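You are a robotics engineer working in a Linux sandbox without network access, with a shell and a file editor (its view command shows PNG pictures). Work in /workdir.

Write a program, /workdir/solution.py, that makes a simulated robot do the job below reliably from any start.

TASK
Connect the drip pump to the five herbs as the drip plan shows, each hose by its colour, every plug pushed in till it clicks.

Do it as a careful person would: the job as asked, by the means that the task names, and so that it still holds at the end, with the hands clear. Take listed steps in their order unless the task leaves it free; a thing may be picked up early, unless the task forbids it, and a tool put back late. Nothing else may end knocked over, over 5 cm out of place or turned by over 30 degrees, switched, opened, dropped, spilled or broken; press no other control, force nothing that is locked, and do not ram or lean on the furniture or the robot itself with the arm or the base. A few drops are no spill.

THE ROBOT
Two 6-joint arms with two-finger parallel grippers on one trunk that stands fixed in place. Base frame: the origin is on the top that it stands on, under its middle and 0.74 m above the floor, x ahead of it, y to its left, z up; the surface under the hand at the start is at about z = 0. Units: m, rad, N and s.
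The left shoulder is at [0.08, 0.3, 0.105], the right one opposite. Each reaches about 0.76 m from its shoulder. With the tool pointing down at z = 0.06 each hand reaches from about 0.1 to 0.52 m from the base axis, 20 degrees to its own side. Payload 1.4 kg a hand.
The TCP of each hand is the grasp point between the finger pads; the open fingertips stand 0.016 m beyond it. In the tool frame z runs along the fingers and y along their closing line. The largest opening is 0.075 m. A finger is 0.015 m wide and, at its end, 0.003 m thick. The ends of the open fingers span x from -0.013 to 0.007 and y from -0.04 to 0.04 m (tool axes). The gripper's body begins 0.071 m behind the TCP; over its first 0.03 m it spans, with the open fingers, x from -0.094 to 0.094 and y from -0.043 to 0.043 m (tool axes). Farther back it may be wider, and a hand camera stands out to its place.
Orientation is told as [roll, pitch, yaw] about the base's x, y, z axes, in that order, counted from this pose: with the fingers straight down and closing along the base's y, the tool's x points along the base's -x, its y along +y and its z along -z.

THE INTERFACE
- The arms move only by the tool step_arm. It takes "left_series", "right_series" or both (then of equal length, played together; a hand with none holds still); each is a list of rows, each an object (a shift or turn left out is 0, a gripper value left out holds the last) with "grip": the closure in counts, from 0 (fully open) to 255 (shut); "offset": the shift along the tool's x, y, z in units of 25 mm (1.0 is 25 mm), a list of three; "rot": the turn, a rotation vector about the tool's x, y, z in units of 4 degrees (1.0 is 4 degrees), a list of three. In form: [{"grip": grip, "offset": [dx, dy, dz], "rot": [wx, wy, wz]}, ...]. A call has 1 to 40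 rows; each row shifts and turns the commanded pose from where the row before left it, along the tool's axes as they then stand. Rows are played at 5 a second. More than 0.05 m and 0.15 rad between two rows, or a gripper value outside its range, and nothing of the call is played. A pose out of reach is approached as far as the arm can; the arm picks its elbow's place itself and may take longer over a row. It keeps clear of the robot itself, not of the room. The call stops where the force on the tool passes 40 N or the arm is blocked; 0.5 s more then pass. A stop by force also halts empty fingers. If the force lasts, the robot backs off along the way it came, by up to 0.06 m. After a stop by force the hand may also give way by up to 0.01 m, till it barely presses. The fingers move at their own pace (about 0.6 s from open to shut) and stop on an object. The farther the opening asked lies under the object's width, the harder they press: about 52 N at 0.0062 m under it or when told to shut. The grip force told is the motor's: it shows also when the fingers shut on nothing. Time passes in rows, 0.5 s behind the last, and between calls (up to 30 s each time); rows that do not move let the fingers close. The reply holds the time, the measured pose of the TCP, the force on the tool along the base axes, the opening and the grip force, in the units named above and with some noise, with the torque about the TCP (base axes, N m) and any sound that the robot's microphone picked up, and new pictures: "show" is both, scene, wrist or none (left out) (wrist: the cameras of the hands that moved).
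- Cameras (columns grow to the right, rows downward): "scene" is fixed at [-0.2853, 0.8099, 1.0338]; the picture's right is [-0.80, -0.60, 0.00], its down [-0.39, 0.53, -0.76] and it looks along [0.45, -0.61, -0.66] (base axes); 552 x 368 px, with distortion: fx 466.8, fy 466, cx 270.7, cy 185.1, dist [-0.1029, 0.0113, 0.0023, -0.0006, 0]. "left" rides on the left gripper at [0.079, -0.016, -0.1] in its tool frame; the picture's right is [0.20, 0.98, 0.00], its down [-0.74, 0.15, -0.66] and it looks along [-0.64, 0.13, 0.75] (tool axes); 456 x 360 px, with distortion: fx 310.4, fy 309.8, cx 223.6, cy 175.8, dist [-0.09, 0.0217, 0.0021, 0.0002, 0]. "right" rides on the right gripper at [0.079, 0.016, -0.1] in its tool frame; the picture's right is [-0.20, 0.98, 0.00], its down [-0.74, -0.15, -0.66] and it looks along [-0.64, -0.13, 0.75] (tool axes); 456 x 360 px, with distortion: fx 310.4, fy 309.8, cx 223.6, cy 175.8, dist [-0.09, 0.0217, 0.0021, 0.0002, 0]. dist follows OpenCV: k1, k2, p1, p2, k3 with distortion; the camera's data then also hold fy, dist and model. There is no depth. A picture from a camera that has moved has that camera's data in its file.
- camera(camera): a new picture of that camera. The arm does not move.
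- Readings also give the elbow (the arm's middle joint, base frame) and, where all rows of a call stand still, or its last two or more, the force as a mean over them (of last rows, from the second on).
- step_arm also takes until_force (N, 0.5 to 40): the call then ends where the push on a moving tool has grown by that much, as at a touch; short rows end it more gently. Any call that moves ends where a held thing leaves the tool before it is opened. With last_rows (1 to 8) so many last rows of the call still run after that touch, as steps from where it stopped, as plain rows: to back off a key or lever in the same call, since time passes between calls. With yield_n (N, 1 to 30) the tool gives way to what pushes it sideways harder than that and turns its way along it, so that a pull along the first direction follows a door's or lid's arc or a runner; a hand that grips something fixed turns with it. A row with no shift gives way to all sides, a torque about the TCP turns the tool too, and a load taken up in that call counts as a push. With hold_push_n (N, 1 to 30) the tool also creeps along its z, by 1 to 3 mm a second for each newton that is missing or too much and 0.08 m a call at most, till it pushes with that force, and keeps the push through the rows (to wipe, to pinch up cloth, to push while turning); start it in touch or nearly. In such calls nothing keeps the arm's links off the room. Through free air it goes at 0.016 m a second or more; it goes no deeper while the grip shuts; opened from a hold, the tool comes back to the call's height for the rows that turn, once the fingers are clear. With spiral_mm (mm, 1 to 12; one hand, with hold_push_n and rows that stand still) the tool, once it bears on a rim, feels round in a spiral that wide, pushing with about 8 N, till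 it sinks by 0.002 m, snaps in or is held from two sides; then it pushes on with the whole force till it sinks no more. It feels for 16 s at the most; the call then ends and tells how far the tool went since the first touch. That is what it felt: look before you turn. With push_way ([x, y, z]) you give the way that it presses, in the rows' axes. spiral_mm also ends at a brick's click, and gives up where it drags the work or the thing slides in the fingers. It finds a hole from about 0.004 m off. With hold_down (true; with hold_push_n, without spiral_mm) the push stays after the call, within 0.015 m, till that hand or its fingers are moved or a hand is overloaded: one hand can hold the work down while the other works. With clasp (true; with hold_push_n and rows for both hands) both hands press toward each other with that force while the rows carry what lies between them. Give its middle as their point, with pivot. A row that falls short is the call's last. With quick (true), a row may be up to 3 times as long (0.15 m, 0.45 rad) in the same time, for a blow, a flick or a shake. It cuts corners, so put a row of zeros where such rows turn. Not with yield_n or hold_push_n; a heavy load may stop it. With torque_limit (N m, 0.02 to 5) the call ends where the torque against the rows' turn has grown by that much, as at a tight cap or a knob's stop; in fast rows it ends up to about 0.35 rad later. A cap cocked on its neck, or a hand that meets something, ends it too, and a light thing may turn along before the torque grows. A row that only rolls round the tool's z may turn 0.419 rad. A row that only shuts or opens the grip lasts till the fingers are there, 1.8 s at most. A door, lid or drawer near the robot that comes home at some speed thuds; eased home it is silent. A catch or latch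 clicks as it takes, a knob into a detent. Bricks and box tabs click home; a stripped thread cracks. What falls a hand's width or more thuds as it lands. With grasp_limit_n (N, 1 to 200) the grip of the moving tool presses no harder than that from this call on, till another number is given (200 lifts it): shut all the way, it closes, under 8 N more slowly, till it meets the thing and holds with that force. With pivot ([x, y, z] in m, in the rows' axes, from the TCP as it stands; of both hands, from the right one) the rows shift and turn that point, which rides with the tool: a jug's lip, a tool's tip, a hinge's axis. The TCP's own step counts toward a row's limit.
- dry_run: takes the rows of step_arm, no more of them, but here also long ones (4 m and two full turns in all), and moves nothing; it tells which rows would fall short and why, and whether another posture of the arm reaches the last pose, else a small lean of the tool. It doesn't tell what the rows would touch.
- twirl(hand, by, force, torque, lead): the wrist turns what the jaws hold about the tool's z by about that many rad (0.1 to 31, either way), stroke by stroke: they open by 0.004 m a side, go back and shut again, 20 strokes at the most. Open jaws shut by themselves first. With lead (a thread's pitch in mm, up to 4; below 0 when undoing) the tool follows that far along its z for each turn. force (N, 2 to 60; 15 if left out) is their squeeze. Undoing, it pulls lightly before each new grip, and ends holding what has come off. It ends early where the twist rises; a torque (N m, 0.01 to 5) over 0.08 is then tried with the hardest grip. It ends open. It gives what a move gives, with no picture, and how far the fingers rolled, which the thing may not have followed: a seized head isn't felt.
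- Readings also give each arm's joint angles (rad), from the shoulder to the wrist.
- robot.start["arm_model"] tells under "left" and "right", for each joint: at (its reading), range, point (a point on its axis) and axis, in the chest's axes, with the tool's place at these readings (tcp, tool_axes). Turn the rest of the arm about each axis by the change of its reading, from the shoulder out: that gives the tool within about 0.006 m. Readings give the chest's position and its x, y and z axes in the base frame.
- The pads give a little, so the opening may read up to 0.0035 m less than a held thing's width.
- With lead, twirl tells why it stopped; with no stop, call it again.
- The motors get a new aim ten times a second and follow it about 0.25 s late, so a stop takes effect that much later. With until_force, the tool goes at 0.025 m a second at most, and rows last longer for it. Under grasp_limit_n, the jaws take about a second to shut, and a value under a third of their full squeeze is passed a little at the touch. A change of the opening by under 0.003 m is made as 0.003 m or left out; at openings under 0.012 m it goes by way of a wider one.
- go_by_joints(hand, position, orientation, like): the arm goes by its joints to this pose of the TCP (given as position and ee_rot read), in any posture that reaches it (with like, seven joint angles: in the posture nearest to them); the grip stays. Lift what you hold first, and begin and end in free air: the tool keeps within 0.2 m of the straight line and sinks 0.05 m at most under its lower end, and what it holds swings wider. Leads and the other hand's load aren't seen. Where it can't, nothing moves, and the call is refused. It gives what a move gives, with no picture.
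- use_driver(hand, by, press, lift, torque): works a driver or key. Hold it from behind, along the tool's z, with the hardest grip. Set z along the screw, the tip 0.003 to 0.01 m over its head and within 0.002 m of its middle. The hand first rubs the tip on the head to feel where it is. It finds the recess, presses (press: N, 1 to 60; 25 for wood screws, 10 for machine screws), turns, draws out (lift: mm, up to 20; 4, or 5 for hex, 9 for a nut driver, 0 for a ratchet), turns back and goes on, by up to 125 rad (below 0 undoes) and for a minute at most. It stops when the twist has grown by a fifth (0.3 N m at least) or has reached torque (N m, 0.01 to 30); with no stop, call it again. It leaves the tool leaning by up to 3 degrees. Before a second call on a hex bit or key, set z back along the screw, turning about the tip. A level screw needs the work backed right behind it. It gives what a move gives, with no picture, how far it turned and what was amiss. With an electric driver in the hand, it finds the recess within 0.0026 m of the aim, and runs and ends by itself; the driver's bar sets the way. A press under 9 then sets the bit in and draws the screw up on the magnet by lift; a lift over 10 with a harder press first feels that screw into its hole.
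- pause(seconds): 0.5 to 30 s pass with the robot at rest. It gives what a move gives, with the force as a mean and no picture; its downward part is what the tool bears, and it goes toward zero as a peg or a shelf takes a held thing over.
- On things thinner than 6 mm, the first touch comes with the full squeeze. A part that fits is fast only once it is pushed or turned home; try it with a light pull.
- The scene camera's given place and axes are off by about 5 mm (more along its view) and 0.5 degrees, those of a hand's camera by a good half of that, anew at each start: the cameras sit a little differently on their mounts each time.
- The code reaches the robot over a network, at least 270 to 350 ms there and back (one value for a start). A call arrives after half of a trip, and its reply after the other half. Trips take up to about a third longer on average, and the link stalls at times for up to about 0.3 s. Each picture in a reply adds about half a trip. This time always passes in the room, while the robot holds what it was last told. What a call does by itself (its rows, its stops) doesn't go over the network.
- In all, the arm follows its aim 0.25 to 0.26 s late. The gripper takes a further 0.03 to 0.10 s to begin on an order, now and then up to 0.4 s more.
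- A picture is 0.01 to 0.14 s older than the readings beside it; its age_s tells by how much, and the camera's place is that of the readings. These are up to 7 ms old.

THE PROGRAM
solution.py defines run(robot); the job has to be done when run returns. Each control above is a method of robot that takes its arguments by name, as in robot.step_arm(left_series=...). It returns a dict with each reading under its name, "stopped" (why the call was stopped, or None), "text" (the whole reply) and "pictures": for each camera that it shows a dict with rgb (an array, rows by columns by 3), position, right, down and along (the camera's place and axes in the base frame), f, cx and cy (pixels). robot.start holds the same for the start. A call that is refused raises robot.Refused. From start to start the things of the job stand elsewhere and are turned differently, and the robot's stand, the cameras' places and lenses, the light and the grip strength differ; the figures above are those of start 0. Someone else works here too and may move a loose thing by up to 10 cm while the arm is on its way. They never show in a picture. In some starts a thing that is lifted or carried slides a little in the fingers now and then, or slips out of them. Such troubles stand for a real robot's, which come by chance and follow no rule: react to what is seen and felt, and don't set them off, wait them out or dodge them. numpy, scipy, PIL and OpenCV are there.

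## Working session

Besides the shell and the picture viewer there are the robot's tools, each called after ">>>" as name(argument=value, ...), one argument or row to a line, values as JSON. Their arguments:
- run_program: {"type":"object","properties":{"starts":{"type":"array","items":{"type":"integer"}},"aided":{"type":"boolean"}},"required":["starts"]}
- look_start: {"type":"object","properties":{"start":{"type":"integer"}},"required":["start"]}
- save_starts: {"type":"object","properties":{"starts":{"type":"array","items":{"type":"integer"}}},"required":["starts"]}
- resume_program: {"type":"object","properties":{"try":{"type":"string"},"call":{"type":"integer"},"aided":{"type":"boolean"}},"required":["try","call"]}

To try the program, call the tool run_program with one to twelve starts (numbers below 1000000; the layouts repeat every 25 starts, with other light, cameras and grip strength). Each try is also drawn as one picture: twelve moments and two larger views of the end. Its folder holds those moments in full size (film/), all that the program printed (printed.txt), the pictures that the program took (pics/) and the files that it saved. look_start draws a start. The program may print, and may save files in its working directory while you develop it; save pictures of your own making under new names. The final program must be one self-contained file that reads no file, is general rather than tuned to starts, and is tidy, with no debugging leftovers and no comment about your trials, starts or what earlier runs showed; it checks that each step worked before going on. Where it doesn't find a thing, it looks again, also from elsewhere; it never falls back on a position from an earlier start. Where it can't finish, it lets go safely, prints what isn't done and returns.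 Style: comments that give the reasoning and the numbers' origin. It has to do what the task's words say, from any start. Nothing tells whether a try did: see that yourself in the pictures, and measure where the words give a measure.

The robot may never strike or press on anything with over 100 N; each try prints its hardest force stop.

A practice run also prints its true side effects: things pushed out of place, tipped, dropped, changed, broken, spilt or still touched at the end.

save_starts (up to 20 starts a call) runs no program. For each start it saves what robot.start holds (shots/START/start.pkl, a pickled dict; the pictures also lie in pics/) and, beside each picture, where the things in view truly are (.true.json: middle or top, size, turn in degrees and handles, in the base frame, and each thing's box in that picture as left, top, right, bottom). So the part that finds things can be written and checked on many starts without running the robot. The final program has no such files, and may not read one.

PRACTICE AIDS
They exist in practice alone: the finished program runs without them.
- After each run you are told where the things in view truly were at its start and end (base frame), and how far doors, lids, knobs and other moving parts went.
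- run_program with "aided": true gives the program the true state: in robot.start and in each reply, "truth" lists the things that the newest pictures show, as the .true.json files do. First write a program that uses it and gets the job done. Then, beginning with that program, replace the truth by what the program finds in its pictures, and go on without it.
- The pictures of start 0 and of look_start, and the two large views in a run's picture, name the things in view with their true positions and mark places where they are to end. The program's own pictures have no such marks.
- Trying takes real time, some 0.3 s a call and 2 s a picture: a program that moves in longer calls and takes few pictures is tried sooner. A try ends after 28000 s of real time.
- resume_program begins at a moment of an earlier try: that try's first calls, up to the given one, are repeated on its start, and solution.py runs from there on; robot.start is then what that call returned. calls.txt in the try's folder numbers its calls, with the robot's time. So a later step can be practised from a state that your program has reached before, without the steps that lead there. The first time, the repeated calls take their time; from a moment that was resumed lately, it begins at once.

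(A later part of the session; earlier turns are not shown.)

>>> run_program(
  starts=[0,2,4,5,6,9],
  aided=true,
)

```text
start 0: the program ran to its end; ended at 395 s after 200 calls; force stops 0; side effects: none; picture: runs/025_start0/film.png
truly, at the start (base frame, m): blue hose middle [0.397, -0.14, 0.004]; blue plug middle [0.401, -0.375, 0.008], turned 39.0 degrees; yellow hose middle [0.17, 0.051, 0.004]; yellow plug middle [0.205, 0.283, 0.008], turned 23.0 degrees; yellow plug middle [0.136, -0.181, 0.008], turned 41.0 degrees; red hose middle [0.372, -0.038, 0.004]; red plug middle [0.364, 0.196, 0.008], turned 111.0 degrees; red plug middle [0.381, -0.272, 0.008], turned 20.0 degrees; white hose middle [0.224, -0.104, 0.004]; white plug middle [0.238, 0.13, 0.008], turned 12.0 degrees; white plug middle [0.211, -0.339, 0.008], turned 6.0 degrees; green hose middle [0.32, -0.032, 0.004]; green plug middle [0.305, 0.202, 0.008], turned 11.0 degrees; green plug middle [0.333, -0.267, 0.008], turned 15.0 degrees
truly, at the end (base frame, m): blue hose middle [0.322, 0.229, 0.03]; blue plug middle [0.418, 0.38, 0.05], turned -88.0 degrees; blue plug middle [0.419, 0.08, 0.05], turned -91.0 degrees; yellow hose middle [0.17, 0.051, 0.004]; yellow plug middle [0.205, 0.283, 0.008], turned 23.0 degrees; yellow plug middle [0.136, -0.181, 0.008], turned 41.0 degrees; red hose middle [0.374, -0.039, 0.004]; red plug middle [0.381, -0.273, 0.008], turned 3.0 degrees; white hose middle [0.224, -0.104, 0.004]; white plug middle [0.236, 0.13, 0.008], turned 4.0 degrees; white plug middle [0.211, -0.339, 0.008], turned -2.0 degrees; green hose middle [0.322, -0.035, 0.004]; green plug middle [0.307, 0.199, 0.008], turned 3.0 degrees; green plug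 middle [0.333, -0.27, 0.008], turned 4.0 degrees
clicked [0, 5] seated [0, 5] t 395

start 2: the program ran to its end; ended at 549 s after 273 calls; force stops 1, the hardest at 40 N; side effects: none; picture: runs/025_start2/film.png
truly, at the start (base frame, m): blue hose middle [0.381, 0.121, 0.004]; blue plug middle [0.346, 0.353, 0.008], turned 40.0 degrees; blue plug middle [0.422, -0.11, 0.008], turned 56.0 degrees; yellow hose middle [0.159, -0.002, 0.004]; yellow plug middle [0.149, -0.236, 0.008], turned 47.0 degrees; red hose middle [0.324, -0.058, 0.011]; red plug middle [0.304, -0.29, 0.01], turned -20.0 degrees; white hose middle [0.302, 0.01, 0.007]; white plug middle [0.256, 0.24, 0.008], turned 5.0 degrees; white plug middle [0.371, -0.214, 0.008], turned -158.0 degrees; green hose middle [0.299, 0.022, 0.004]; green plug middle [0.32, 0.255, 0.008], turned 17.0 degrees
truly, at the end (base frame, m): blue hose middle [0.323, 0.222, 0.029]; blue plug middle [0.419, 0.38, 0.05], turned 51.0 degrees; blue plug middle [0.418, 0.08, 0.05], turned 64.0 degrees; yellow hose middle [0.159, -0.002, 0.004]; yellow plug middle [0.17, 0.232, 0.008], turned 29.0 degrees; yellow plug middle [0.149, -0.236, 0.008], turned 47.0 degrees; red hose middle [0.319, -0.057, 0.01]; red plug middle [0.326, 0.177, 0.008], turned 3.0 degrees; red plug middle [0.303, -0.29, 0.01], turned -79.0 degrees; white hose middle [0.306, 0.011, 0.007]; white plug middle [0.371, -0.214, 0.008], turned -158.0 degrees; green hose middle [0.299, 0.022, 0.004]
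clicked [0, 5] seated [0, 5] t 549

start 4: the program ran to its end; ended at 647 s after 326 calls; force stops 0; side effects: none; picture: runs/025_start4/film.png
truly, at the start (base frame, m): blue hose middle [0.309, -0.167, 0.006]; blue plug middle [0.188, 0.025, 0.013], turned 25.0 degrees; blue plug middle [0.35, -0.391, 0.008], turned 124.0 degrees; yellow hose middle [0.182, 0.065, 0.004]; yellow plug middle [0.172, 0.299, 0.008], turned 65.0 degrees; yellow plug middle [0.187, -0.17, 0.008], turned 97.0 degrees; red hose middle [0.374, 0.001, 0.004]; red plug middle [0.384, 0.235, 0.008], turned 108.0 degrees; red plug middle [0.365, -0.234, 0.008], turned 17.0 degrees; white hose middle [0.208, -0.089, 0.004]; white plug middle [0.198, -0.324, 0.008], turned 13.0 degrees; green hose middle [0.268, -0.091, 0.004]; green plug middle [0.277, -0.323, 0.008], turned 94.0 degrees
truly, at the end (base frame, m): blue hose middle [0.304, -0.17, 0.006]; blue plug middle [0.188, 0.026, 0.013], turned 23.0 degrees; blue plug middle [0.352, -0.396, 0.008], turned 4.0 degrees; yellow hose middle [0.182, 0.065, 0.004]; yellow plug middle [0.187, -0.17, 0.008], turned 2.0 degrees; red hose middle [0.308, 0.097, 0.016]; red plug middle [0.343, 0.312, 0.008], turned -26.0 degrees; red plug middle [0.419, -0.05, 0.05], turned 169.0 degrees; white hose middle [0.208, -0.089, 0.004]; white plug middle [0.218, 0.145, 0.008], turned -2.0 degrees; white plug middle [0.198, -0.324, 0.008], turned -2.0 degrees; green hose middle [0.268, -0.091, 0.004]; green plug middle [0.317, 0.135, 0.008], turned -21.0 degrees; green plug middle [0.277, -0.323, 0.008], turned 11.0 degrees
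clicked [2] seated [2] t 647

start 5: the program ran to its end; ended at 592 s after 304 calls; force stops 0; side effects: none; picture: runs/025_start5/film.png
truly, at the start (base frame, m): blue hose middle [0.323, 0.145, 0.004]; blue plug middle [0.318, 0.379, 0.008], turned 39.0 degrees; blue plug middle [0.328, -0.09, 0.008], turned 74.0 degrees; yellow hose middle [0.16, 0.091, 0.004]; yellow plug middle [0.179, 0.325, 0.008], turned 27.0 degrees; yellow plug middle [0.141, -0.143, 0.008], turned 45.0 degrees; red hose middle [0.375, 0.06, 0.004]; red plug middle [0.367, 0.294, 0.008], turned 59.0 degrees; red plug middle [0.384, -0.175, 0.008], turned 57.0 degrees; white hose middle [0.229, -0.031, 0.004]; white plug middle [0.24, 0.204, 0.008], turned 12.0 degrees; white plug middle [0.218, -0.265, 0.008], turned 7.0 degrees; green hose middle [0.304, -0.04, 0.006]; green plug middle [0.35, 0.19, 0.008], turned -102.0 degrees; green plug middle [0.277, -0.273, 0.008], turned 161.0 degrees
truly, at the end (base frame, m): blue hose middle [0.326, 0.145, 0.004]; blue plug middle [0.33, 0.379, 0.008], turned 87.0 degrees; blue plug middle [0.328, -0.09, 0.008], turned 2.0 degrees; yellow hose middle [0.16, 0.091, 0.004]; yellow plug middle [0.179, 0.325, 0.008], turned 27.0 degrees; yellow plug middle [0.141, -0.143, 0.008], turned 45.0 degrees; red hose middle [0.297, 0.179, 0.019]; red plug middle [0.353, 0.374, 0.01], turned 154.0 degrees; red plug middle [0.418, 0.05, 0.049], turned 92.0 degrees; white hose middle [0.236, -0.03, 0.004]; white plug middle [0.269, 0.202, 0.008], turned 74.0 degrees; white plug middle [0.218, -0.264, 0.008], turned -2.0 degrees; green hose middle [0.303, -0.04, 0.005]; green plug middle [0.35, 0.189, 0.009], turned -164.0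 degrees; green plug middle [0.277, -0.273, 0.008], turned -3.0 degrees
clicked [2] seated [2] t 592

start 6: the program ran to its end; ended at 869 s after 391 calls; force stops 3, the hardest at 49 N; side effects: none; picture: runs/025_start6/film.png
truly, at the start (base frame, m): blue hose middle [0.282, -0.056, 0.004]; blue plug middle [0.273, 0.178, 0.008], turned 44.0 degrees; blue plug middle [0.292, -0.291, 0.008], turned 41.0 degrees; yellow hose middle [0.159, 0.092, 0.004]; yellow plug middle [0.165, 0.326, 0.008], turned 30.0 degrees; yellow plug middle [0.153, -0.143, 0.008], turned 48.0 degrees; red hose middle [0.378, -0.035, 0.004]; red plug middle [0.365, 0.199, 0.008], turned 167.0 degrees; red plug middle [0.372, -0.269, 0.008], turned 60.0 degrees; white hose middle [0.233, -0.1, 0.004]; white plug middle [0.208, 0.133, 0.008], turned 21.0 degrees; white plug middle [0.257, -0.333, 0.008], turned 15.0 degrees; green hose middle [0.336, 0.073, 0.005]; green plug middle [0.28, 0.299, 0.008], turned 19.0 degrees; green plug middle [0.417, -0.147, 0.009], turned -68.0 degrees
truly, at the end (base frame, m): blue hose middle [0.282, -0.057, 0.004]; blue plug middle [0.273, 0.178, 0.008], turned 6.0 degrees; blue plug middle [0.294, -0.291, 0.008], turned 52.0 degrees; yellow hose middle [0.154, 0.093, 0.004]; yellow plug middle [0.166, 0.327, 0.008], turned -1.0 degrees; yellow plug middle [0.137, -0.141, 0.008], turned -5.0 degrees; red hose middle [0.253, 0.012, 0.009]; red plug middle [0.328, 0.221, 0.008], turned 147.0 degrees; red plug middle [0.3, -0.202, 0.008], turned 31.0 degrees; white hose middle [0.235, -0.1, 0.004]; white plug middle [0.227, 0.134, 0.008], turned -2.0 degrees; white plug middle [0.258, -0.334, 0.008], turned 5.0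 degrees; green hose middle [0.302, -0.177, 0.032]; green plug middle [0.419, -0.08, 0.05], turned -90.0 degrees; green plug middle [0.415, -0.28, 0.05], turned -90.0 degrees
clicked [4] seated [4] t 869

start 9: the program ran to its end; ended at 386 s after 191 calls; force stops 1, the hardest at 40 N; side effects: none; picture: runs/025_start9/film.png
truly, at the start (base frame, m): blue hose middle [0.387, 0.185, 0.004]; blue plug middle [0.402, 0.419, 0.008], turned 36.0 degrees; yellow hose middle [0.176, 0.169, 0.004]; yellow plug middle [0.156, 0.403, 0.008], turned 37.0 degrees; red hose middle [0.346, 0.0, 0.004]; red plug middle [0.336, 0.234, 0.008], turned 112.0 degrees; white hose middle [0.24, -0.021, 0.004]; green hose middle [0.292, 0.045, 0.004]; green plug middle [0.302, 0.279, 0.008], turned 5.0 degrees
truly, at the end (base frame, m): blue hose middle [0.322, 0.328, 0.03]; blue plug middle [0.419, 0.48, 0.05], turned 18.0 degrees; yellow hose middle [0.176, 0.169, 0.004]; yellow plug middle [0.156, 0.403, 0.008], turned 37.0 degrees; red hose middle [0.326, 0.062, 0.004]; white hose middle [0.24, -0.021, 0.004]; white plug middle [0.237, 0.214, 0.008], turned 16.0 degrees; green hose middle [0.292, 0.045, 0.004]
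clicked [0, 5] seated [0, 5] t 385
```

```bash
cd /workdir && ls && ls runs | tail -20 && wc -l src/*.py
```

```text
build.sh
dev
old
pics
runs
shots
solution.py
src
start0
tmp
tools.py
022_start18
022_start3
022_start5
023_start0
023_start14
023_start15
023_start2
023_start21
023_start23
023_start4
023_start5
023_start7
023_start8
024_start0
025_start0
025_start2
025_start4
025_start5
025_start6
025_start9
  103 src/10_head.py
  135 src/20_arm.py
  381 src/30_vision.py
   47 src/35_plan.py
  107 src/40_calib.py
  203 src/50_motion.py
  378 src/60_hand.py
  416 src/80_job.py
 1770 total
```

```bash
cd /workdir && cat src/50_motion.py src/60_hand.py
```

```text
# ---------------------------------------------------------------------------- motion

OPEN, SHUT = 0, 255


def grip_for(opening):
    return int(round(255 * (1 - opening / 0.075)))


class Rig:
    """Moves the arms through true poses, clear of the table and the panel, and takes pictures."""

    def __init__(self, robot):
        self.robot = robot
        self.arms = [Arm(robot.start, name) for name in ("left", "right")]
        self.panel = Panel(0.41, 0.0, 0.0)      # a cautious bound until it has been seen
        self.reply = robot.start
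        self.heard = ""
        self.tether = None              # where the hose in hand is plugged in, and its free length
        self.log, self.tag = [], ""  #DBG

    def other(self, arm):
        return self.arms[1 - self.arms.index(arm)]

    def take(self, reply):
        self.reply = reply
        self.heard += "".join(line for line in reply["text"].splitlines() if line.startswith("heard"))
        for arm in self.arms:
            arm.note(reply)
        self.record()  #DBG
        return reply

    def record(self):  #DBG
        self.log.append(dict(self.reply, aims=[a.aim for a in self.arms], commands=[a.command for a in self.arms], slacks=[a.slack for a in self.arms], cals=[a.calibration.copy() for a in self.arms], tabs=[a.table_colour for a in self.arms], panel=(*self.panel.middle[:2], self.panel.yaw), tag=getattr(self, "tag", "")))  #DBG
  #DBG
    @staticmethod
    def rows(start, goal, step, turn_step):
        """Rows of at most these lengths that lead straight from one read pose to another."""
        (place, axes), rows = start, []
        rotation = turn_vector(axes.T @ goal[1])
        count = int(max(np.linalg.norm(goal[0] - place) / step, np.linalg.norm(rotation) / turn_step)) + 1
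        for _ in range(count):
            rows.append({"offset": (axes.T @ (goal[0] - place) / count / 0.025).tolist(),
                         "rot": (rotation / count / np.radians(4)).tolist()})
            axes = axes @ turn(rotation / count)
        return rows

    def follow(self, arm, path, grip=None, rest=0, look=False, step=0.045, **options):
        """Command these postures in turn, in rows of at most step; rest adds rows that stand still.
        With look, it returns the hand camera's View."""
        rows, arm.parked = [], False
        for q in path:
            goal = arm.chain(q)[:2]
            rows += self.rows(arm.aim, goal, step, 0.14)
            arm.slack = np.clip(arm.slack + q - arm.command, -Arm.FRICTION, Arm.FRICTION)
            arm.command, arm.aim = q, goal
        rows = rows + [{} for _ in range(rest)] or [{}]
        if grip is not None:
            rows[0]["grip"] = grip
        while rows:
            now, rows = rows[:40], rows[40:]
            reply = self.take(self.robot.step_arm(**{arm.name + "_series": now}, **options,
                                                  show="wrist" if look and not rows else "none"))
            if reply["stopped"] or "out of reach" in reply["text"]:
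                self.reset_aim(arm)
                raise Trouble(f"the {arm.name} arm {reply['stopped'] or 'fell short of its goal'}")
        return self.look(arm) if look else None

    def admits(self, arm, path):
        """Whether the robot, which knows its own shape, would follow this path to its end."""
        poses = [arm.aim] + [arm.chain(q)[:2] for q in path[::-1 - len(path) // 40][::-1]]
        rows = [row for start, goal in zip(poses, poses[1:]) for row in self.rows(start, goal, 1, 4)]
        return "fall short" not in self.robot.dry_run(**{arm.name + "_series": rows})["text"]

    def look(self, arm):
        pictures = self.reply["pictures"]
        if arm.name not in pictures:
            pictures = self.robot.camera(camera=arm.name)["pictures"]
            self.reply = dict(self.reply, pictures=pictures); self.record()  #DBG
        return View(pictures[arm.name], arm)

    def reset_aim(self, arm):
        """Rows are relative to a commanded pose that the robot doesn't tell, and a stop changes it.
        One absolute move, to where the hand is, makes it known again."""
        reply = self.reply
        arm.aim_at_reading()
        try:
            self.take(self.robot.go_by_joints(hand=arm.name, position=reply[arm.name + "_position"],
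                                              orientation=reply[arm.name + "_ee_rot"],
                                              like=reply[arm.name + "_joint angles"]))
        except self.robot.Refused as refusal:
            print(f"The {arm.name} arm's aim stays as it is: {refusal}")

    def clearance(self, arm, q, opening=0.03):
        """The hand's least distances from the panel and the robot's three feet, and from the table."""
        points = arm.outline(q, opening)
        feet = [(a.points[0, :2], 0.06) for a in self.arms] + [(np.zeros(2), 0.045)]
        room = min(np.maximum(np.linalg.norm(points[:, :2] - middle, axis=1) - radius,
                              points[:, 2] - 0.16).min() for middle, radius in feet)
        return min(self.panel.clearance(points).min(), room), points[:, 2].min()

    def line(self, arm, q, place, axes, spacing=0.02):
        """Joint readings along a straight line from posture q to a true pose."""
        start, start_axes = arm.true_pose(q)
        rotation = turn_vector(axes @ start_axes.T)
        count = int(max(np.linalg.norm(place - start) / spacing, np.linalg.norm(rotation) / 0.13)) + 1
        path = []
        for share in np.arange(1, count + 1) / count:
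            q, _ = arm.solve(start + share * (place - start), turn(share * rotation) @ start_axes, q)
            path.append(q)
        return path

    def slide(self, arm, place, axes, **options):
        """A straight move to a true pose; the hand ends a few millimetres short."""
        return self.follow(arm, self.line(arm, arm.q, place, axes, spacing=0.04), **options)

    def settle(self, arm, place, axes, tolerance=0.001, tries=3):
        """A short straight move to a true pose, with each joint's friction taken up first, repeated
        till the readings agree. Returns what is still missing."""
        for attempt in range(tries):
            path = self.line(arm, arm.q, place, axes)
            move = path[-1] - arm.q
            # Joints that are right to about 0.2 mm at the fingers are left alone.
            wanted = np.abs(move) > [0.0006, 0.0006, 0.0006, 0.0012, 0.0012, 0.008]
            lead = arm.command - arm.q + wanted * (Arm.FRICTION * np.sign(move) - arm.slack)
            self.follow(arm, [q + lead for q in [arm.q] + path], rest=2)
            now, now_axes = arm.pose
            miss = place - now
            if np.linalg.norm(miss) > 0.003: print("      settle", np.round(miss * 1000, 1), np.round(np.degrees(turn_vector(axes @ now_axes.T)), 1), np.round(arm.force))  #DBG
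            if np.linalg.norm(miss) < tolerance or np.linalg.norm(miss) > 0.008 and attempt:
                break                   # there, or blocked
        return miss

    def sweep(self, arm, start, goal, straight):
        """Postures from start to goal, by the joints; with straight, the TCP keeps to a line."""
        ends = arm.true_pose(start)[0], arm.true_pose(goal)[0]
        count = int(max(np.abs(goal - start).max() / 0.12, np.linalg.norm(ends[1] - ends[0]) / 0.04)) + 1
        path = []
        for share in np.arange(1, count + 1) / count:
            q = start + share * (goal - start)
            if straight:
                q, _ = arm.solve(ends[0] + share * (ends[1] - ends[0]), arm.true_pose(q)[1], q)
            path.append(q)
        return path

    def raised(self, arm, q, height, room=0.035):
        """The posture near q with the hand at least that high, and that far back from the panel."""
        place, axes = arm.true_pose(q)
        points = arm.outline(q, 0.03)
        shift = (max(0.0, height - points[:, 2].min()) * UP
                 - max(0.0, room - self.panel.clearance(points).min()) * self.panel.inward)
        return arm.solve(place + shift, axes, q)[0]

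    def route(self, arm, goal, height=0.08):
        """A path to a posture, or None: up and back from the panel, across at a height that clears
        the seated plugs, then down."""
        if np.abs(arm.command - arm.q).max() > 0.04:    # the aim drifts by about 1 mm a call
            self.reset_aim(arm)
        first, last = self.raised(arm, arm.q, height), self.raised(arm, goal, height)
        middle = arm.reach(np.array([0.26, 0.2 * arm.side, 0.15]), hand_axes(0, np.radians(25)))[0]
        tight = []
        for stops, straight in (([], True), ([], False), ([middle], True), ([middle], False)):
            stops = [first] + stops + [last]
            across = [q for a, b in zip(stops, stops[1:]) for q in self.sweep(arm, a, b, straight)]
            room, lowest = np.min([self.clearance(arm, q) for q in across], axis=0)
            if room < 0.002 or lowest < 0.02 or not all(self.within_tether(arm.true_pose(q)[0]) for q in across):
                print("   no route", round(room, 3), round(lowest, 3))  #DBG
                continue
            path = self.sweep(arm, arm.q, first, True) + across + self.sweep(arm, last, goal, True)
            path = [q for before, q in zip([arm.q] + path, path) if np.abs(q - before).max() > 1e-3] or [goal]
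            spare = min(room - 0.012, lowest - height + 0.015)
            if spare < 0:
                tight.append((spare, path))
            elif self.admits(arm, path):
                return path
            else: print("   not admitted", self.tag)  #DBG
        if tight: print("   tight route", [round(float(o[0]), 3) for o in tight])  #DBG
        return next((path for _, path in sorted(tight, key=lambda option: -option[0])
                     if self.admits(arm, path)), None)

    def within_tether(self, places, slack=0.0):
        if not self.tether:
            return np.ones(np.shape(places)[:-1], bool)
        anchor, length = self.tether
        return np.linalg.norm(places - anchor, axis=-1) < length - slack

    def travel(self, arm, goal, height=0.08, **options):
        self.park(self.other(arm))
        path = self.route(arm, goal, height)
        if not path:
            raise Trouble(f"the {arm.name} arm has no clear way")
        return self.follow(arm, path, **options)

    def park(self, arm):
        """Swing an arm aside, stretched so far that its elbow leaves the middle too."""
        if not arm.parked:
            aside = arm.reach(np.array([0.2, 0.54 * arm.side, 0.19]), hand_axes(1.0 * arm.side, 0.4))[0]
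            path = self.route(arm, aside, 0.09)
            if not path:
                raise Trouble(f"the {arm.name} arm has no clear way aside")
            self.follow(arm, path)
            arm.parked = True

# ---------------------------------------------------------------------------- handling one plug

# Around a plug the fingers open only this far, so as not to take a neighbouring hose with it.
AJAR = 0.023
# Opened this far they let the barrel turn between them, but not swing away.
CAGE = 0.019
# Grips in N. The pads' friction is about 1, so a light grip slips at some 15 N, long before a
# snagged hose tears. Only the push needs the full one.
LIGHT, FULL = 8, 200
# From this tilt the camera sees a plug's pin over its barrel, and the wrist can take most headings.
STEEP = np.radians(22)
# A plug whose pin has found the hole stops this far short of home, till it is pushed hard.
DETENT = 0.005


class Grasp:
    """Where a plug's middle sits in the tool frame, and which way its pin points there."""

    def __init__(self, seat, axis, reverse=False, roll=0.0):
        self.seat, self.axis, self.reverse, self.roll = seat, axis, reverse, roll

    @classmethod
    def planned(cls, tilt=TILT, roll=0.0, reverse=False, depth=0.0055):
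        """The hand leans back by tilt and sideways by roll. The fingertips' lowest corners reach
        depth below the barrel's middle, less if rolled, and the pads take the barrel's rear half."""
        up = np.array([-np.sin(tilt), 0, -np.cos(tilt)])
        forward = np.array([-np.cos(tilt), 0, np.sin(tilt)])
        depth = (depth - 0.011 * abs(np.sin(roll))) / np.cos(roll)
        return cls(np.array([0.007, 0, 0.016]) + depth * up + (0.004 + 0.003 * np.cos(tilt)) * forward,
                   -forward if reverse else forward, reverse, roll)

    @property
    def tilt(self):
        return np.arctan2(abs(self.axis[2]), abs(self.axis[0]))

    def upright(self):
        return Grasp(self.seat, self.axis, self.reverse)

    def measured(self, plug, tool):
        """This grasp as it turned out, from the plug's pose and the tool's."""
        return Grasp(tool[1].T @ (plug.place - tool[0]), tool[1].T @ plug.axis, self.reverse)

    def pose(self, place, yaw):
        """The tool's pose with the plug lying level at this place."""
        up = np.cross(self.axis, [0, -1.0 if self.reverse else 1.0, 0])
        up /= np.linalg.norm(up)
        axes = turn(yaw * UP) @ turn([self.roll, 0, 0]) @ np.array([self.axis, np.cross(up, self.axis), up])
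        return place - axes @ self.seat, axes

    def plug(self, colour, tool):
        return Plug(colour, tool[0] + tool[1] @ self.seat, tool[1] @ self.axis)


def show(p): return '%s %s yaw %.0f pitch %.1f q %.2f' % (p.colour, np.round(p.place * 1000), np.degrees(p.yaw), np.degrees(p.pitch), getattr(p, 'quality', 0))  #DBG
def showg(g): return 'seat %s tilt %.1f skew %.1f roll %.0f%s' % (np.round(g.seat * 1000, 1), np.degrees(g.tilt), np.degrees(g.axis[1]), np.degrees(g.roll), ' rev' * g.reverse)  #DBG
  #DBG
  #DBG
class Hand:
    """What one arm can do with a plug."""

    def __init__(self, rig, arm):
        self.rig, self.arm = rig, arm
        self.grasp = None               # set while something is between the shut fingers
        self.sockets = {}               # where this hand's camera saw the sockets from close by

    def posture(self, grasp, plug, room=0.005):
        """The posture for this grasp of a plug on the table, if it can be had from above with that
        much room. Where room is asked for, the joints keep 0.15 rad in reserve, too."""
        rig, arm = self.rig, self.arm
        place, axes = grasp.pose(plug.place, plug.yaw)
        q, miss = arm.reach(place, axes)
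        reserve = np.minimum(q - arm.limits[:, 0], arm.limits[:, 1] - q).min()
        if miss > 0.002 or room and reserve < 0.15 or rig.clearance(arm, q, AJAR)[0] < room:
            return None
        above, miss = arm.solve(place + 0.05 * UP, axes, q)
        if miss > 0.01 or rig.clearance(arm, above, AJAR)[0] < room - 0.004:
            return None
        points = arm.outline(q, AJAR)[:14]
        between = (points[:, None] + np.linspace(0, 1, 5)[:, None, None, None] * (points - points[:, None]))
        return q if rig.panel.plug_clearance(between.reshape(-1, 3)) > room - 0.001 else None

    def twist(self, place, yaw):
        """How far a heading is from that of the arm, seen from above, when it reaches for a place."""
< truncated lines 287-316 >
...st=2, look=True)

    def approach(self, grasp, plug, height):
        """Bring the fingers to this height over their place at the plug."""
        if self.posture(grasp, plug, room=0.0) is None:
            raise Trouble(f"the {plug.colour} plug does not lie where it can be taken like this")
        place, axes = grasp.pose(plug.place, plug.yaw)
        # Fingers that touch something are not corrected: pressing would make them slide on closing.
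        return self.rig.settle(self.arm, place + height * UP, axes, 0.002, tries=2 if height else 1)

    def squeeze(self, force):
        self.rig.follow(self.arm, [], grip=SHUT, rest=1, grasp_limit_n=force)

    def shut_on(self, grasp, plug, force):
        self.rig.tag = "shut"  #DBG
        self.squeeze(force)
        if not self.holds_plug():
            print("   gap", self.arm.opening)  #DBG
            raise Trouble(f"the fingers did not close on the {plug.colour} plug alone")
        # Closing centres the plug between the fingers and turns it square to them.
        self.grasp = grasp.measured(plug, self.arm.pose)
        self.grasp.seat[1] = self.grasp.axis[1] = 0
        self.grasp.axis /= np.linalg.norm(self.grasp.axis)
        print("   expect ", showg(self.grasp), "gap", self.arm.opening)  #DBG

    def holds_plug(self):
        return 0.0125 < self.arm.opening < 0.018      # the pads give, so a barrel reads 0.0145

    def pick(self, grasp, plug):
        """Take a plug from the table, starting from hover."""
        self.rig.tag = "near"  #DBG
        self.approach(grasp, plug, 0.018)
        if not grasp.reverse:
            # A last look, in nearly the final posture, takes out what the calibration has missed.
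            # That is mostly sideways, by the wrist's play.
            view, aside = self.rig.look(self.arm), heading(plug.yaw + np.pi / 2)
            near = max((fit_plug(view, plug.shifted(step * aside), np.array([0.002, 0.002, 0.0012, 0.04, 0.02]))
                        for step in (0, -0.007, 0.007)), key=lambda fit: fit.quality)
            print("   near", show(near))  #DBG
            if near.quality > 0.38:
                plug, off = near, abs((near.place - plug.place) @ aside)
                if off > 0.003:
                    self.approach(grasp, plug, 0.018)
        self.rig.tag = "down"  #DBG
        miss = self.approach(grasp, plug, 0)
        print("   miss", np.round(miss * 1000, 1))  #DBG
        self.shut_on(grasp, plug, LIGHT)

    def resting(self, depth=0.002):
        """How the hand stands to lay its load down. However that sits, the fingers clear the table."""
        return Grasp.planned(min(self.grasp.tilt, TILT), reverse=self.grasp.reverse, depth=depth)

    def lower(self, grasp, spot, height=0.08):
        rig, arm = self.rig, self.arm
        rig.tag = "put"  #DBG
        place, axes = grasp.pose(spot.place, spot.yaw)
        rig.travel(arm, arm.reach(place + 0.02 * UP, axes)[0], height)
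        rig.slide(arm, place + 0.003 * UP, axes, rest=1, step=0.007)
        rig.settle(arm, place, axes, tries=1)

    def put_down(self, spot, height=0.08):
        self.lower(self.resting(), spot, height)
        self.let_go()

    def regrasp(self, spot):
        """Lay the plug on a bare spot and take it anew, level and with the hand tilted for the panel.
        The hose would swing a freed plug round, so the fingers stay close beside it meanwhile."""
        rig, arm = self.rig, self.arm
        resting, held, flat = self.resting(0.004), self.grasp, Grasp.planned()
        self.lower(resting, spot)
        if not self.holds_plug():
            raise Trouble(f"the {spot.colour} plug has slipped from the fingers")
        self.grasp = None
        rig.follow(arm, [], grip=grip_for(CAGE), rest=1)

        def caged(seat, slides):
            """Where the plug lies, seen relative to the fingers, which keep it centred."""
            rig.tag = "caged"  #DBG
            view = rig.look(arm)
            guess = Plug(spot.colour, view.tool[0] + view.tool[1] @ seat, spot.axis)
            guess.place[2] = BARREL_R
            seen = max((fit_plug(view, guess.shifted(slide * spot.axis), np.array([0.002, 0.0012, 0.0015, 0.09, 0.01]), True)
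                        for slide in slides), key=lambda fit: fit.quality)
            print("   caged", show(seen), "moved", np.round(turn(-spot.yaw * UP) @ (seen.place - guess.place) * 1000, 1), "turned %.0f" % np.degrees(wrap(seen.yaw - spot.yaw)), "gap", arm.opening, self.truth(view, seen))  #DBG
            if seen.quality < 0.33:
                raise Trouble(f"the {spot.colour} plug has left the fingers")
            change = seen.place - guess.place
            return guess.shifted(change @ spot.axis * spot.axis + change * UP)

        plug = caged(held.seat, (0, -0.007, 0.007))
        rig.tag = "tilt"  #DBG
        path = [arm.q]
        for tilt in np.linspace(resting.tilt, TILT, 8):
            path.append(arm.solve(*Grasp.planned(tilt, depth=0.0035).pose(plug.place, spot.yaw), path[-1])[0])
        rig.follow(arm, [q + arm.command - arm.q for q in path], rest=2)
        plug = caged(flat.measured(plug, arm.pose).seat, (0, -0.005, 0.005))
        miss = self.approach(flat, plug, 0)
        print("   miss", np.round(miss * 1000, 1))  #DBG
        self.shut_on(flat, plug, LIGHT)

    def let_go(self):
        rig, arm = self.rig, self.arm
        self.grasp = rig.tether = None
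        rig.follow(arm, [], grip=grip_for(AJAR), rest=1)
        place, axes = arm.pose
        rig.tag = "away"  #DBG
        rig.slide(arm, place + 0.035 * UP - 0.012 * rig.panel.inward, axes, rest=1)

    def before(self, socket, gap, shift=np.zeros(3)):
        """The tool's pose with the pin's end that far in front of a socket."""
        panel = self.rig.panel
        return self.grasp.pose(socket - (PIN_END + gap) * panel.inward + shift, panel.yaw)

    def line_up(self, colour, index, taken):
        """Measure the socket and the plug, which may have slid since it was taken, in one picture."""
        rig, arm, panel = self.rig, self.arm, self.rig.panel
        socket = panel.socket(index)
        # From a little below and aside the camera sees the whole ring over the plug.
        place, axes = self.before(socket, 0.012, -0.012 * UP - 0.0067 * arm.side * panel.left)
        rig.tag = "carry"  #DBG
        if np.linalg.norm(place - arm.pose[0]) > 0.04:
            rig.travel(arm, arm.reach(place + 0.012 * UP - 0.008 * panel.inward, axes)[0])
        self.squeeze(FULL)
        rig.tag = "low"  #DBG
        rig.settle(arm, place, axes, 0.003, tries=2)
        if not self.holds_plug():
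            raise Trouble(f"the {colour} plug has slipped from the fingers")
        view = rig.look(arm)
        guess, spread = taken.plug(colour, view.tool), np.array([0.001, 0.0007, 0.0015, 0.012, 0.008])
        plug = fit_plug(view, guess, spread, True)
        if plug.quality < 0.43:         # weak for a plug in hand: it may have slid out of that range
            slid = max((fit_plug(view, guess.shifted(ahead * guess.axis + up * UP), spread, True)
                        for ahead in (-0.01, -0.005, 0, 0.005) for up in (-0.005, 0.002)), key=lambda fit: fit.quality)
            print("   slid?", "q %.2f -> %.2f" % (plug.quality, slid.quality), np.round((slid.place - guess.place) * 1000, 1))  #DBG
            if slid.quality > plug.quality + 0.04:
                plug = slid
        # From behind the pitch shows only to 2 degrees, so only a clear change is believed.
        turned = fit_plug(view, plug, np.array([0.001, 0.0004, 0.0012, 0.012, 0.1]), True)
        print("   in hand", showg(taken.measured(plug, view.tool)), "q %.2f" % plug.quality, "turned %.1f q %.2f" % (np.degrees(turned.pitch - plug.pitch), turned.quality), self.truth(view, plug))  #DBG
        if abs(turned.pitch - plug.pitch) > np.radians(4.5) and turned.quality > plug.quality + 0.03:
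            plug = turned
        self.grasp = taken.measured(plug, view.tool)
        offset, quality = fit_sockets(view, panel, socket[None], np.array([0.001, 0.003, 0.003]))
        print("   ring", np.round(offset * 1000, 1), "q %.2f" % quality)  #DBG
        self.sockets[index] = socket + offset * (quality > 0.3)
        # The tank's and the plants' room is drawn generously, and 4 mm of that may be used up.
        if plug.quality < 0.33 or not self.serves(index, self.grasp, -0.004):
            raise Trouble(f"the {colour} plug sits badly in the fingers")
        return self.sockets[index]

    def truth(self, view, plug):  #DBG
        T = [t for t in self.rig.reply.get("truth", []) if t["name"] == plug.colour + " plug"]  #DBG
        if not T: return ""  #DBG
        t = min(T, key=lambda t: np.linalg.norm(t["centre"] - plug.place))  #DBG
        mid = np.array(t["centre"]) - 0.0035 * plug.axis - [0.4305 - self.rig.panel.middle[0], 0, 0]  #DBG
        return "ERR %s pitch %.1f" % (np.round((plug.place - mid) * 1000), np.degrees(plug.pitch) - t.get("tilt", 90) + 90)  #DBG
  #DBG
    def feel_into(self, socket, lift):
        """Let the pin find the hole, starting that much above it. Returns whether it has."""
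        rig, arm = self.rig, self.arm
        rig.tag = "before"  #DBG
        rig.settle(arm, *self.before(socket, 0.004, lift * UP), 0.0012)
        rig.tag = "spiral"  #DBG
        reply = rig.take(rig.robot.step_arm(**{arm.name + "_series": [{}] * 3}, hold_push_n=8,
                                            spiral_mm=4, push_way=self.grasp.axis.tolist()))
        rig.reset_aim(arm)
        print("   spiral", "sank" if "sank" in (reply["stopped"] or "") else reply["stopped"], self.tell(socket))  #DBG
        # A pin that went straight in has nothing to sink into; one that missed slides far down.
        plug = self.grasp.plug(None, arm.pose)
        tip = plug.place + PIN_END * plug.axis - socket
        depth = tip @ rig.panel.inward
        return "snap" in rig.heard or (np.linalg.norm(tip - depth * rig.panel.inward) < 0.008
                                       and depth > (0.003 if "sank" in (reply["stopped"] or "") else 0.007))

    def tell(self, socket, bend=0):  #DBG
        place, axes = self.arm.true_pose(self.arm.q - bend)  #DBG
        tip = place + axes @ (self.grasp.seat + PIN_END * self.grasp.axis)  #DBG
        twist = turn_vector(axes @ self.before(socket, 0)[1].T)  #DBG
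        return "tip %s twist %s F %s %s" % (np.round((tip - socket) * 1000, 1), np.round(np.degrees(twist), 1), np.round(self.arm.force), self.rig.heard)  #DBG
  #DBG
    def push(self, socket, forces):
        """Push with these forces in turn till the plug clicks. It jams when tilted by 4 degrees and
        the wrist is soft, so each joint is commanded beyond its place by what the force bends it."""
        rig, arm, panel = self.rig, self.arm, self.rig.panel
        pin = self.grasp.seat + PIN_END * self.grasp.axis
        straight = self.before(socket, 0)[1]
        bend, trim = np.zeros(6), np.zeros(3)

        def press(force, leans):
            nonlocal bend, trim
            place, axes = arm.true_pose(arm.q - bend)
            tip, path = place + axes @ pin, []
            for lean in leans + [np.zeros(3)]:
                goal = turn(trim + lean) @ straight
                q = arm.solve(tip - goal @ pin, goal, arm.q)[0]
                _, _, points, directions = arm.chain(q)
                lever = np.cross(directions, tip - points) @ panel.inward
                # The robot stops when a joint trails its command by 0.4 rad.
                torque = lever * min(force, 0.34 / np.abs(lever / Arm.STIFFNESS).max())
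                bend = Arm.FLEX * torque
                path += [q + torque / Arm.STIFFNESS + bend] * (2 if leans else 1)
            rig.follow(arm, path, rest=1, step=0.012)
            left = turn_vector(straight @ arm.true_pose(arm.q - bend)[1].T)
            trim = np.clip(trim + 0.4 * left, -0.06, 0.06)
            print("     F", force, "rock" * bool(leans), self.tell(socket, bend), np.round(np.degrees(trim), 1))  #DBG

        rig.tag = "push"  #DBG
        # Friction holds a slightly cocked pin; rocking by 3 degrees walks it in.
        rocking = [0.05 * way for way in (UP, panel.left, -UP, -panel.left)]
        try:
            for force, leans in [(f, leans) for f in forces for leans in ([[], rocking] if f > 15 else [[]])]:
                if "snap" in rig.heard or not self.holds_plug():
                    break
                press(force, leans)
            press(2, [])                # enough to stay put while the fingers open
        except Trouble as trouble:      # the stop has taken the force off
            print(f"The push ended early: {trouble}.")
        return "snap" in rig.heard

    def insert(self, colour, index):
        """Bring the plug in hand into its socket's hole. The fingers stay on it."""
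        taken = self.grasp
        # The wrist dips under the push, so the pin starts high; its height is also the least sure.
        for lift in (0.001, -0.002, 0.004):
            socket = self.line_up(colour, index, taken)
            self.rig.heard = ""
            if self.feel_into(socket, lift):
                return socket
            self.draw_back()
        raise Trouble(f"the {colour} plug does not find its hole")

    def draw_back(self):
        """Take the pin off the panel; a pin that sticks needs a longer pull."""
        rig, arm, panel = self.rig, self.arm, self.rig.panel
        rig.tag = "out"  #DBG
        for pull in (0.015, 0.015, 0.022):
            plug = self.grasp.plug(None, arm.pose)
            if panel.gap(plug.place) > PIN_END + 0.004:
                break
            rig.slide(arm, *self.grasp.pose(plug.place - pull * panel.inward, panel.yaw), rest=1, step=0.008)

    def press_home(self, colour, index):
        """Take a plug that sits in its hole anew, square to the socket and with the hand flatter,
        which shortens the wrist's lever by a quarter, and push hard. Returns whether it clicked."""
        rig, arm, panel = self.rig, self.arm, self.rig.panel
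        socket = self.sockets.get(index, panel.socket(index))
        plug = Plug(colour, socket - (BARREL_HALF + DETENT) * panel.inward, panel.inward)
        grasp = Grasp.planned(np.radians(55), depth=0.007)
        place, axes = grasp.pose(plug.place, plug.yaw)
        rig.tag = "regrasp"  #DBG
        if self.grasp:
            self.grasp = None
            rig.follow(arm, [], grip=grip_for(AJAR), rest=1)
        else:
            rig.travel(arm, arm.reach(place + 0.03 * UP, axes)[0], grip=grip_for(AJAR))
            rig.settle(arm, place + 0.018 * UP, axes, 0.002, tries=2)
        miss = rig.settle(arm, place, axes, 0.0012)
        print("   regrasp miss", np.round(miss * 1000, 1))  #DBG
        rig.look(arm)  #DBG
        self.shut_on(grasp, plug, FULL)
        rig.heard = ""
        clicked = self.push(socket, (5, 11, 17, 22, 26, 30))
        self.let_go()
        return clicked
```

```bash
cd /workdir && sed -n 72,112p src/60_hand.py
```

```text
        reserve = np.minimum(q - arm.limits[:, 0], arm.limits[:, 1] - q).min()
        if miss > 0.002 or room and reserve < 0.15 or rig.clearance(arm, q, AJAR)[0] < room:
            return None
        above, miss = arm.solve(place + 0.05 * UP, axes, q)
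        if miss > 0.01 or rig.clearance(arm, above, AJAR)[0] < room - 0.004:
            return None
        points = arm.outline(q, AJAR)[:14]
        between = (points[:, None] + np.linspace(0, 1, 5)[:, None, None, None] * (points - points[:, None]))
        return q if rig.panel.plug_clearance(between.reshape(-1, 3)) > room - 0.001 else None

    def twist(self, place, yaw):
        """How far a heading is from that of the arm, seen from above, when it reaches for a place."""
        return abs(wrap(yaw - self.arm.bearing(place)))

    def can_get_to(self, grasp, plug):
        """As posture, but also asks the robot, for which the other arm has to make way."""
        q = self.posture(grasp, plug)
        if q is None:
            return False
        rig = self.rig
        tether, rig.tether = rig.tether, None       # the way there is made with empty hands
        rig.park(rig.other(self.arm))
        path, rig.tether = rig.route(self.arm, q), tether
        return path is not None

    def serves(self, index, grasp=Grasp.planned(), room=0.001):
        """Whether a plug held like this can be pushed home in that socket."""
        panel = self.rig.panel
        q, miss = self.arm.reach(*grasp.pose(panel.socket(index) - BARREL_HALF * panel.inward, panel.yaw))
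        return miss < 0.002 and self.rig.clearance(self.arm, q, AJAR)[0] > room

    def hover(self, grasp, plug, opening=AJAR):
        """Go above a plug and look at it, steeply if possible, so that its pin shows."""
        rig, arm = self.rig, self.arm
        q = arm.reach(*grasp.pose(plug.place, plug.yaw))[0]
        for tilt in np.linspace(min(STEEP, grasp.tilt), grasp.tilt, 3):
            place, axes = Grasp.planned(tilt, grasp.roll, grasp.reverse).pose(plug.place, plug.yaw)
            above, miss = arm.solve(place + 0.055 * UP, axes, q)
            if miss < 0.01:
                break
        rig.tag = "hover"  #DBG
```

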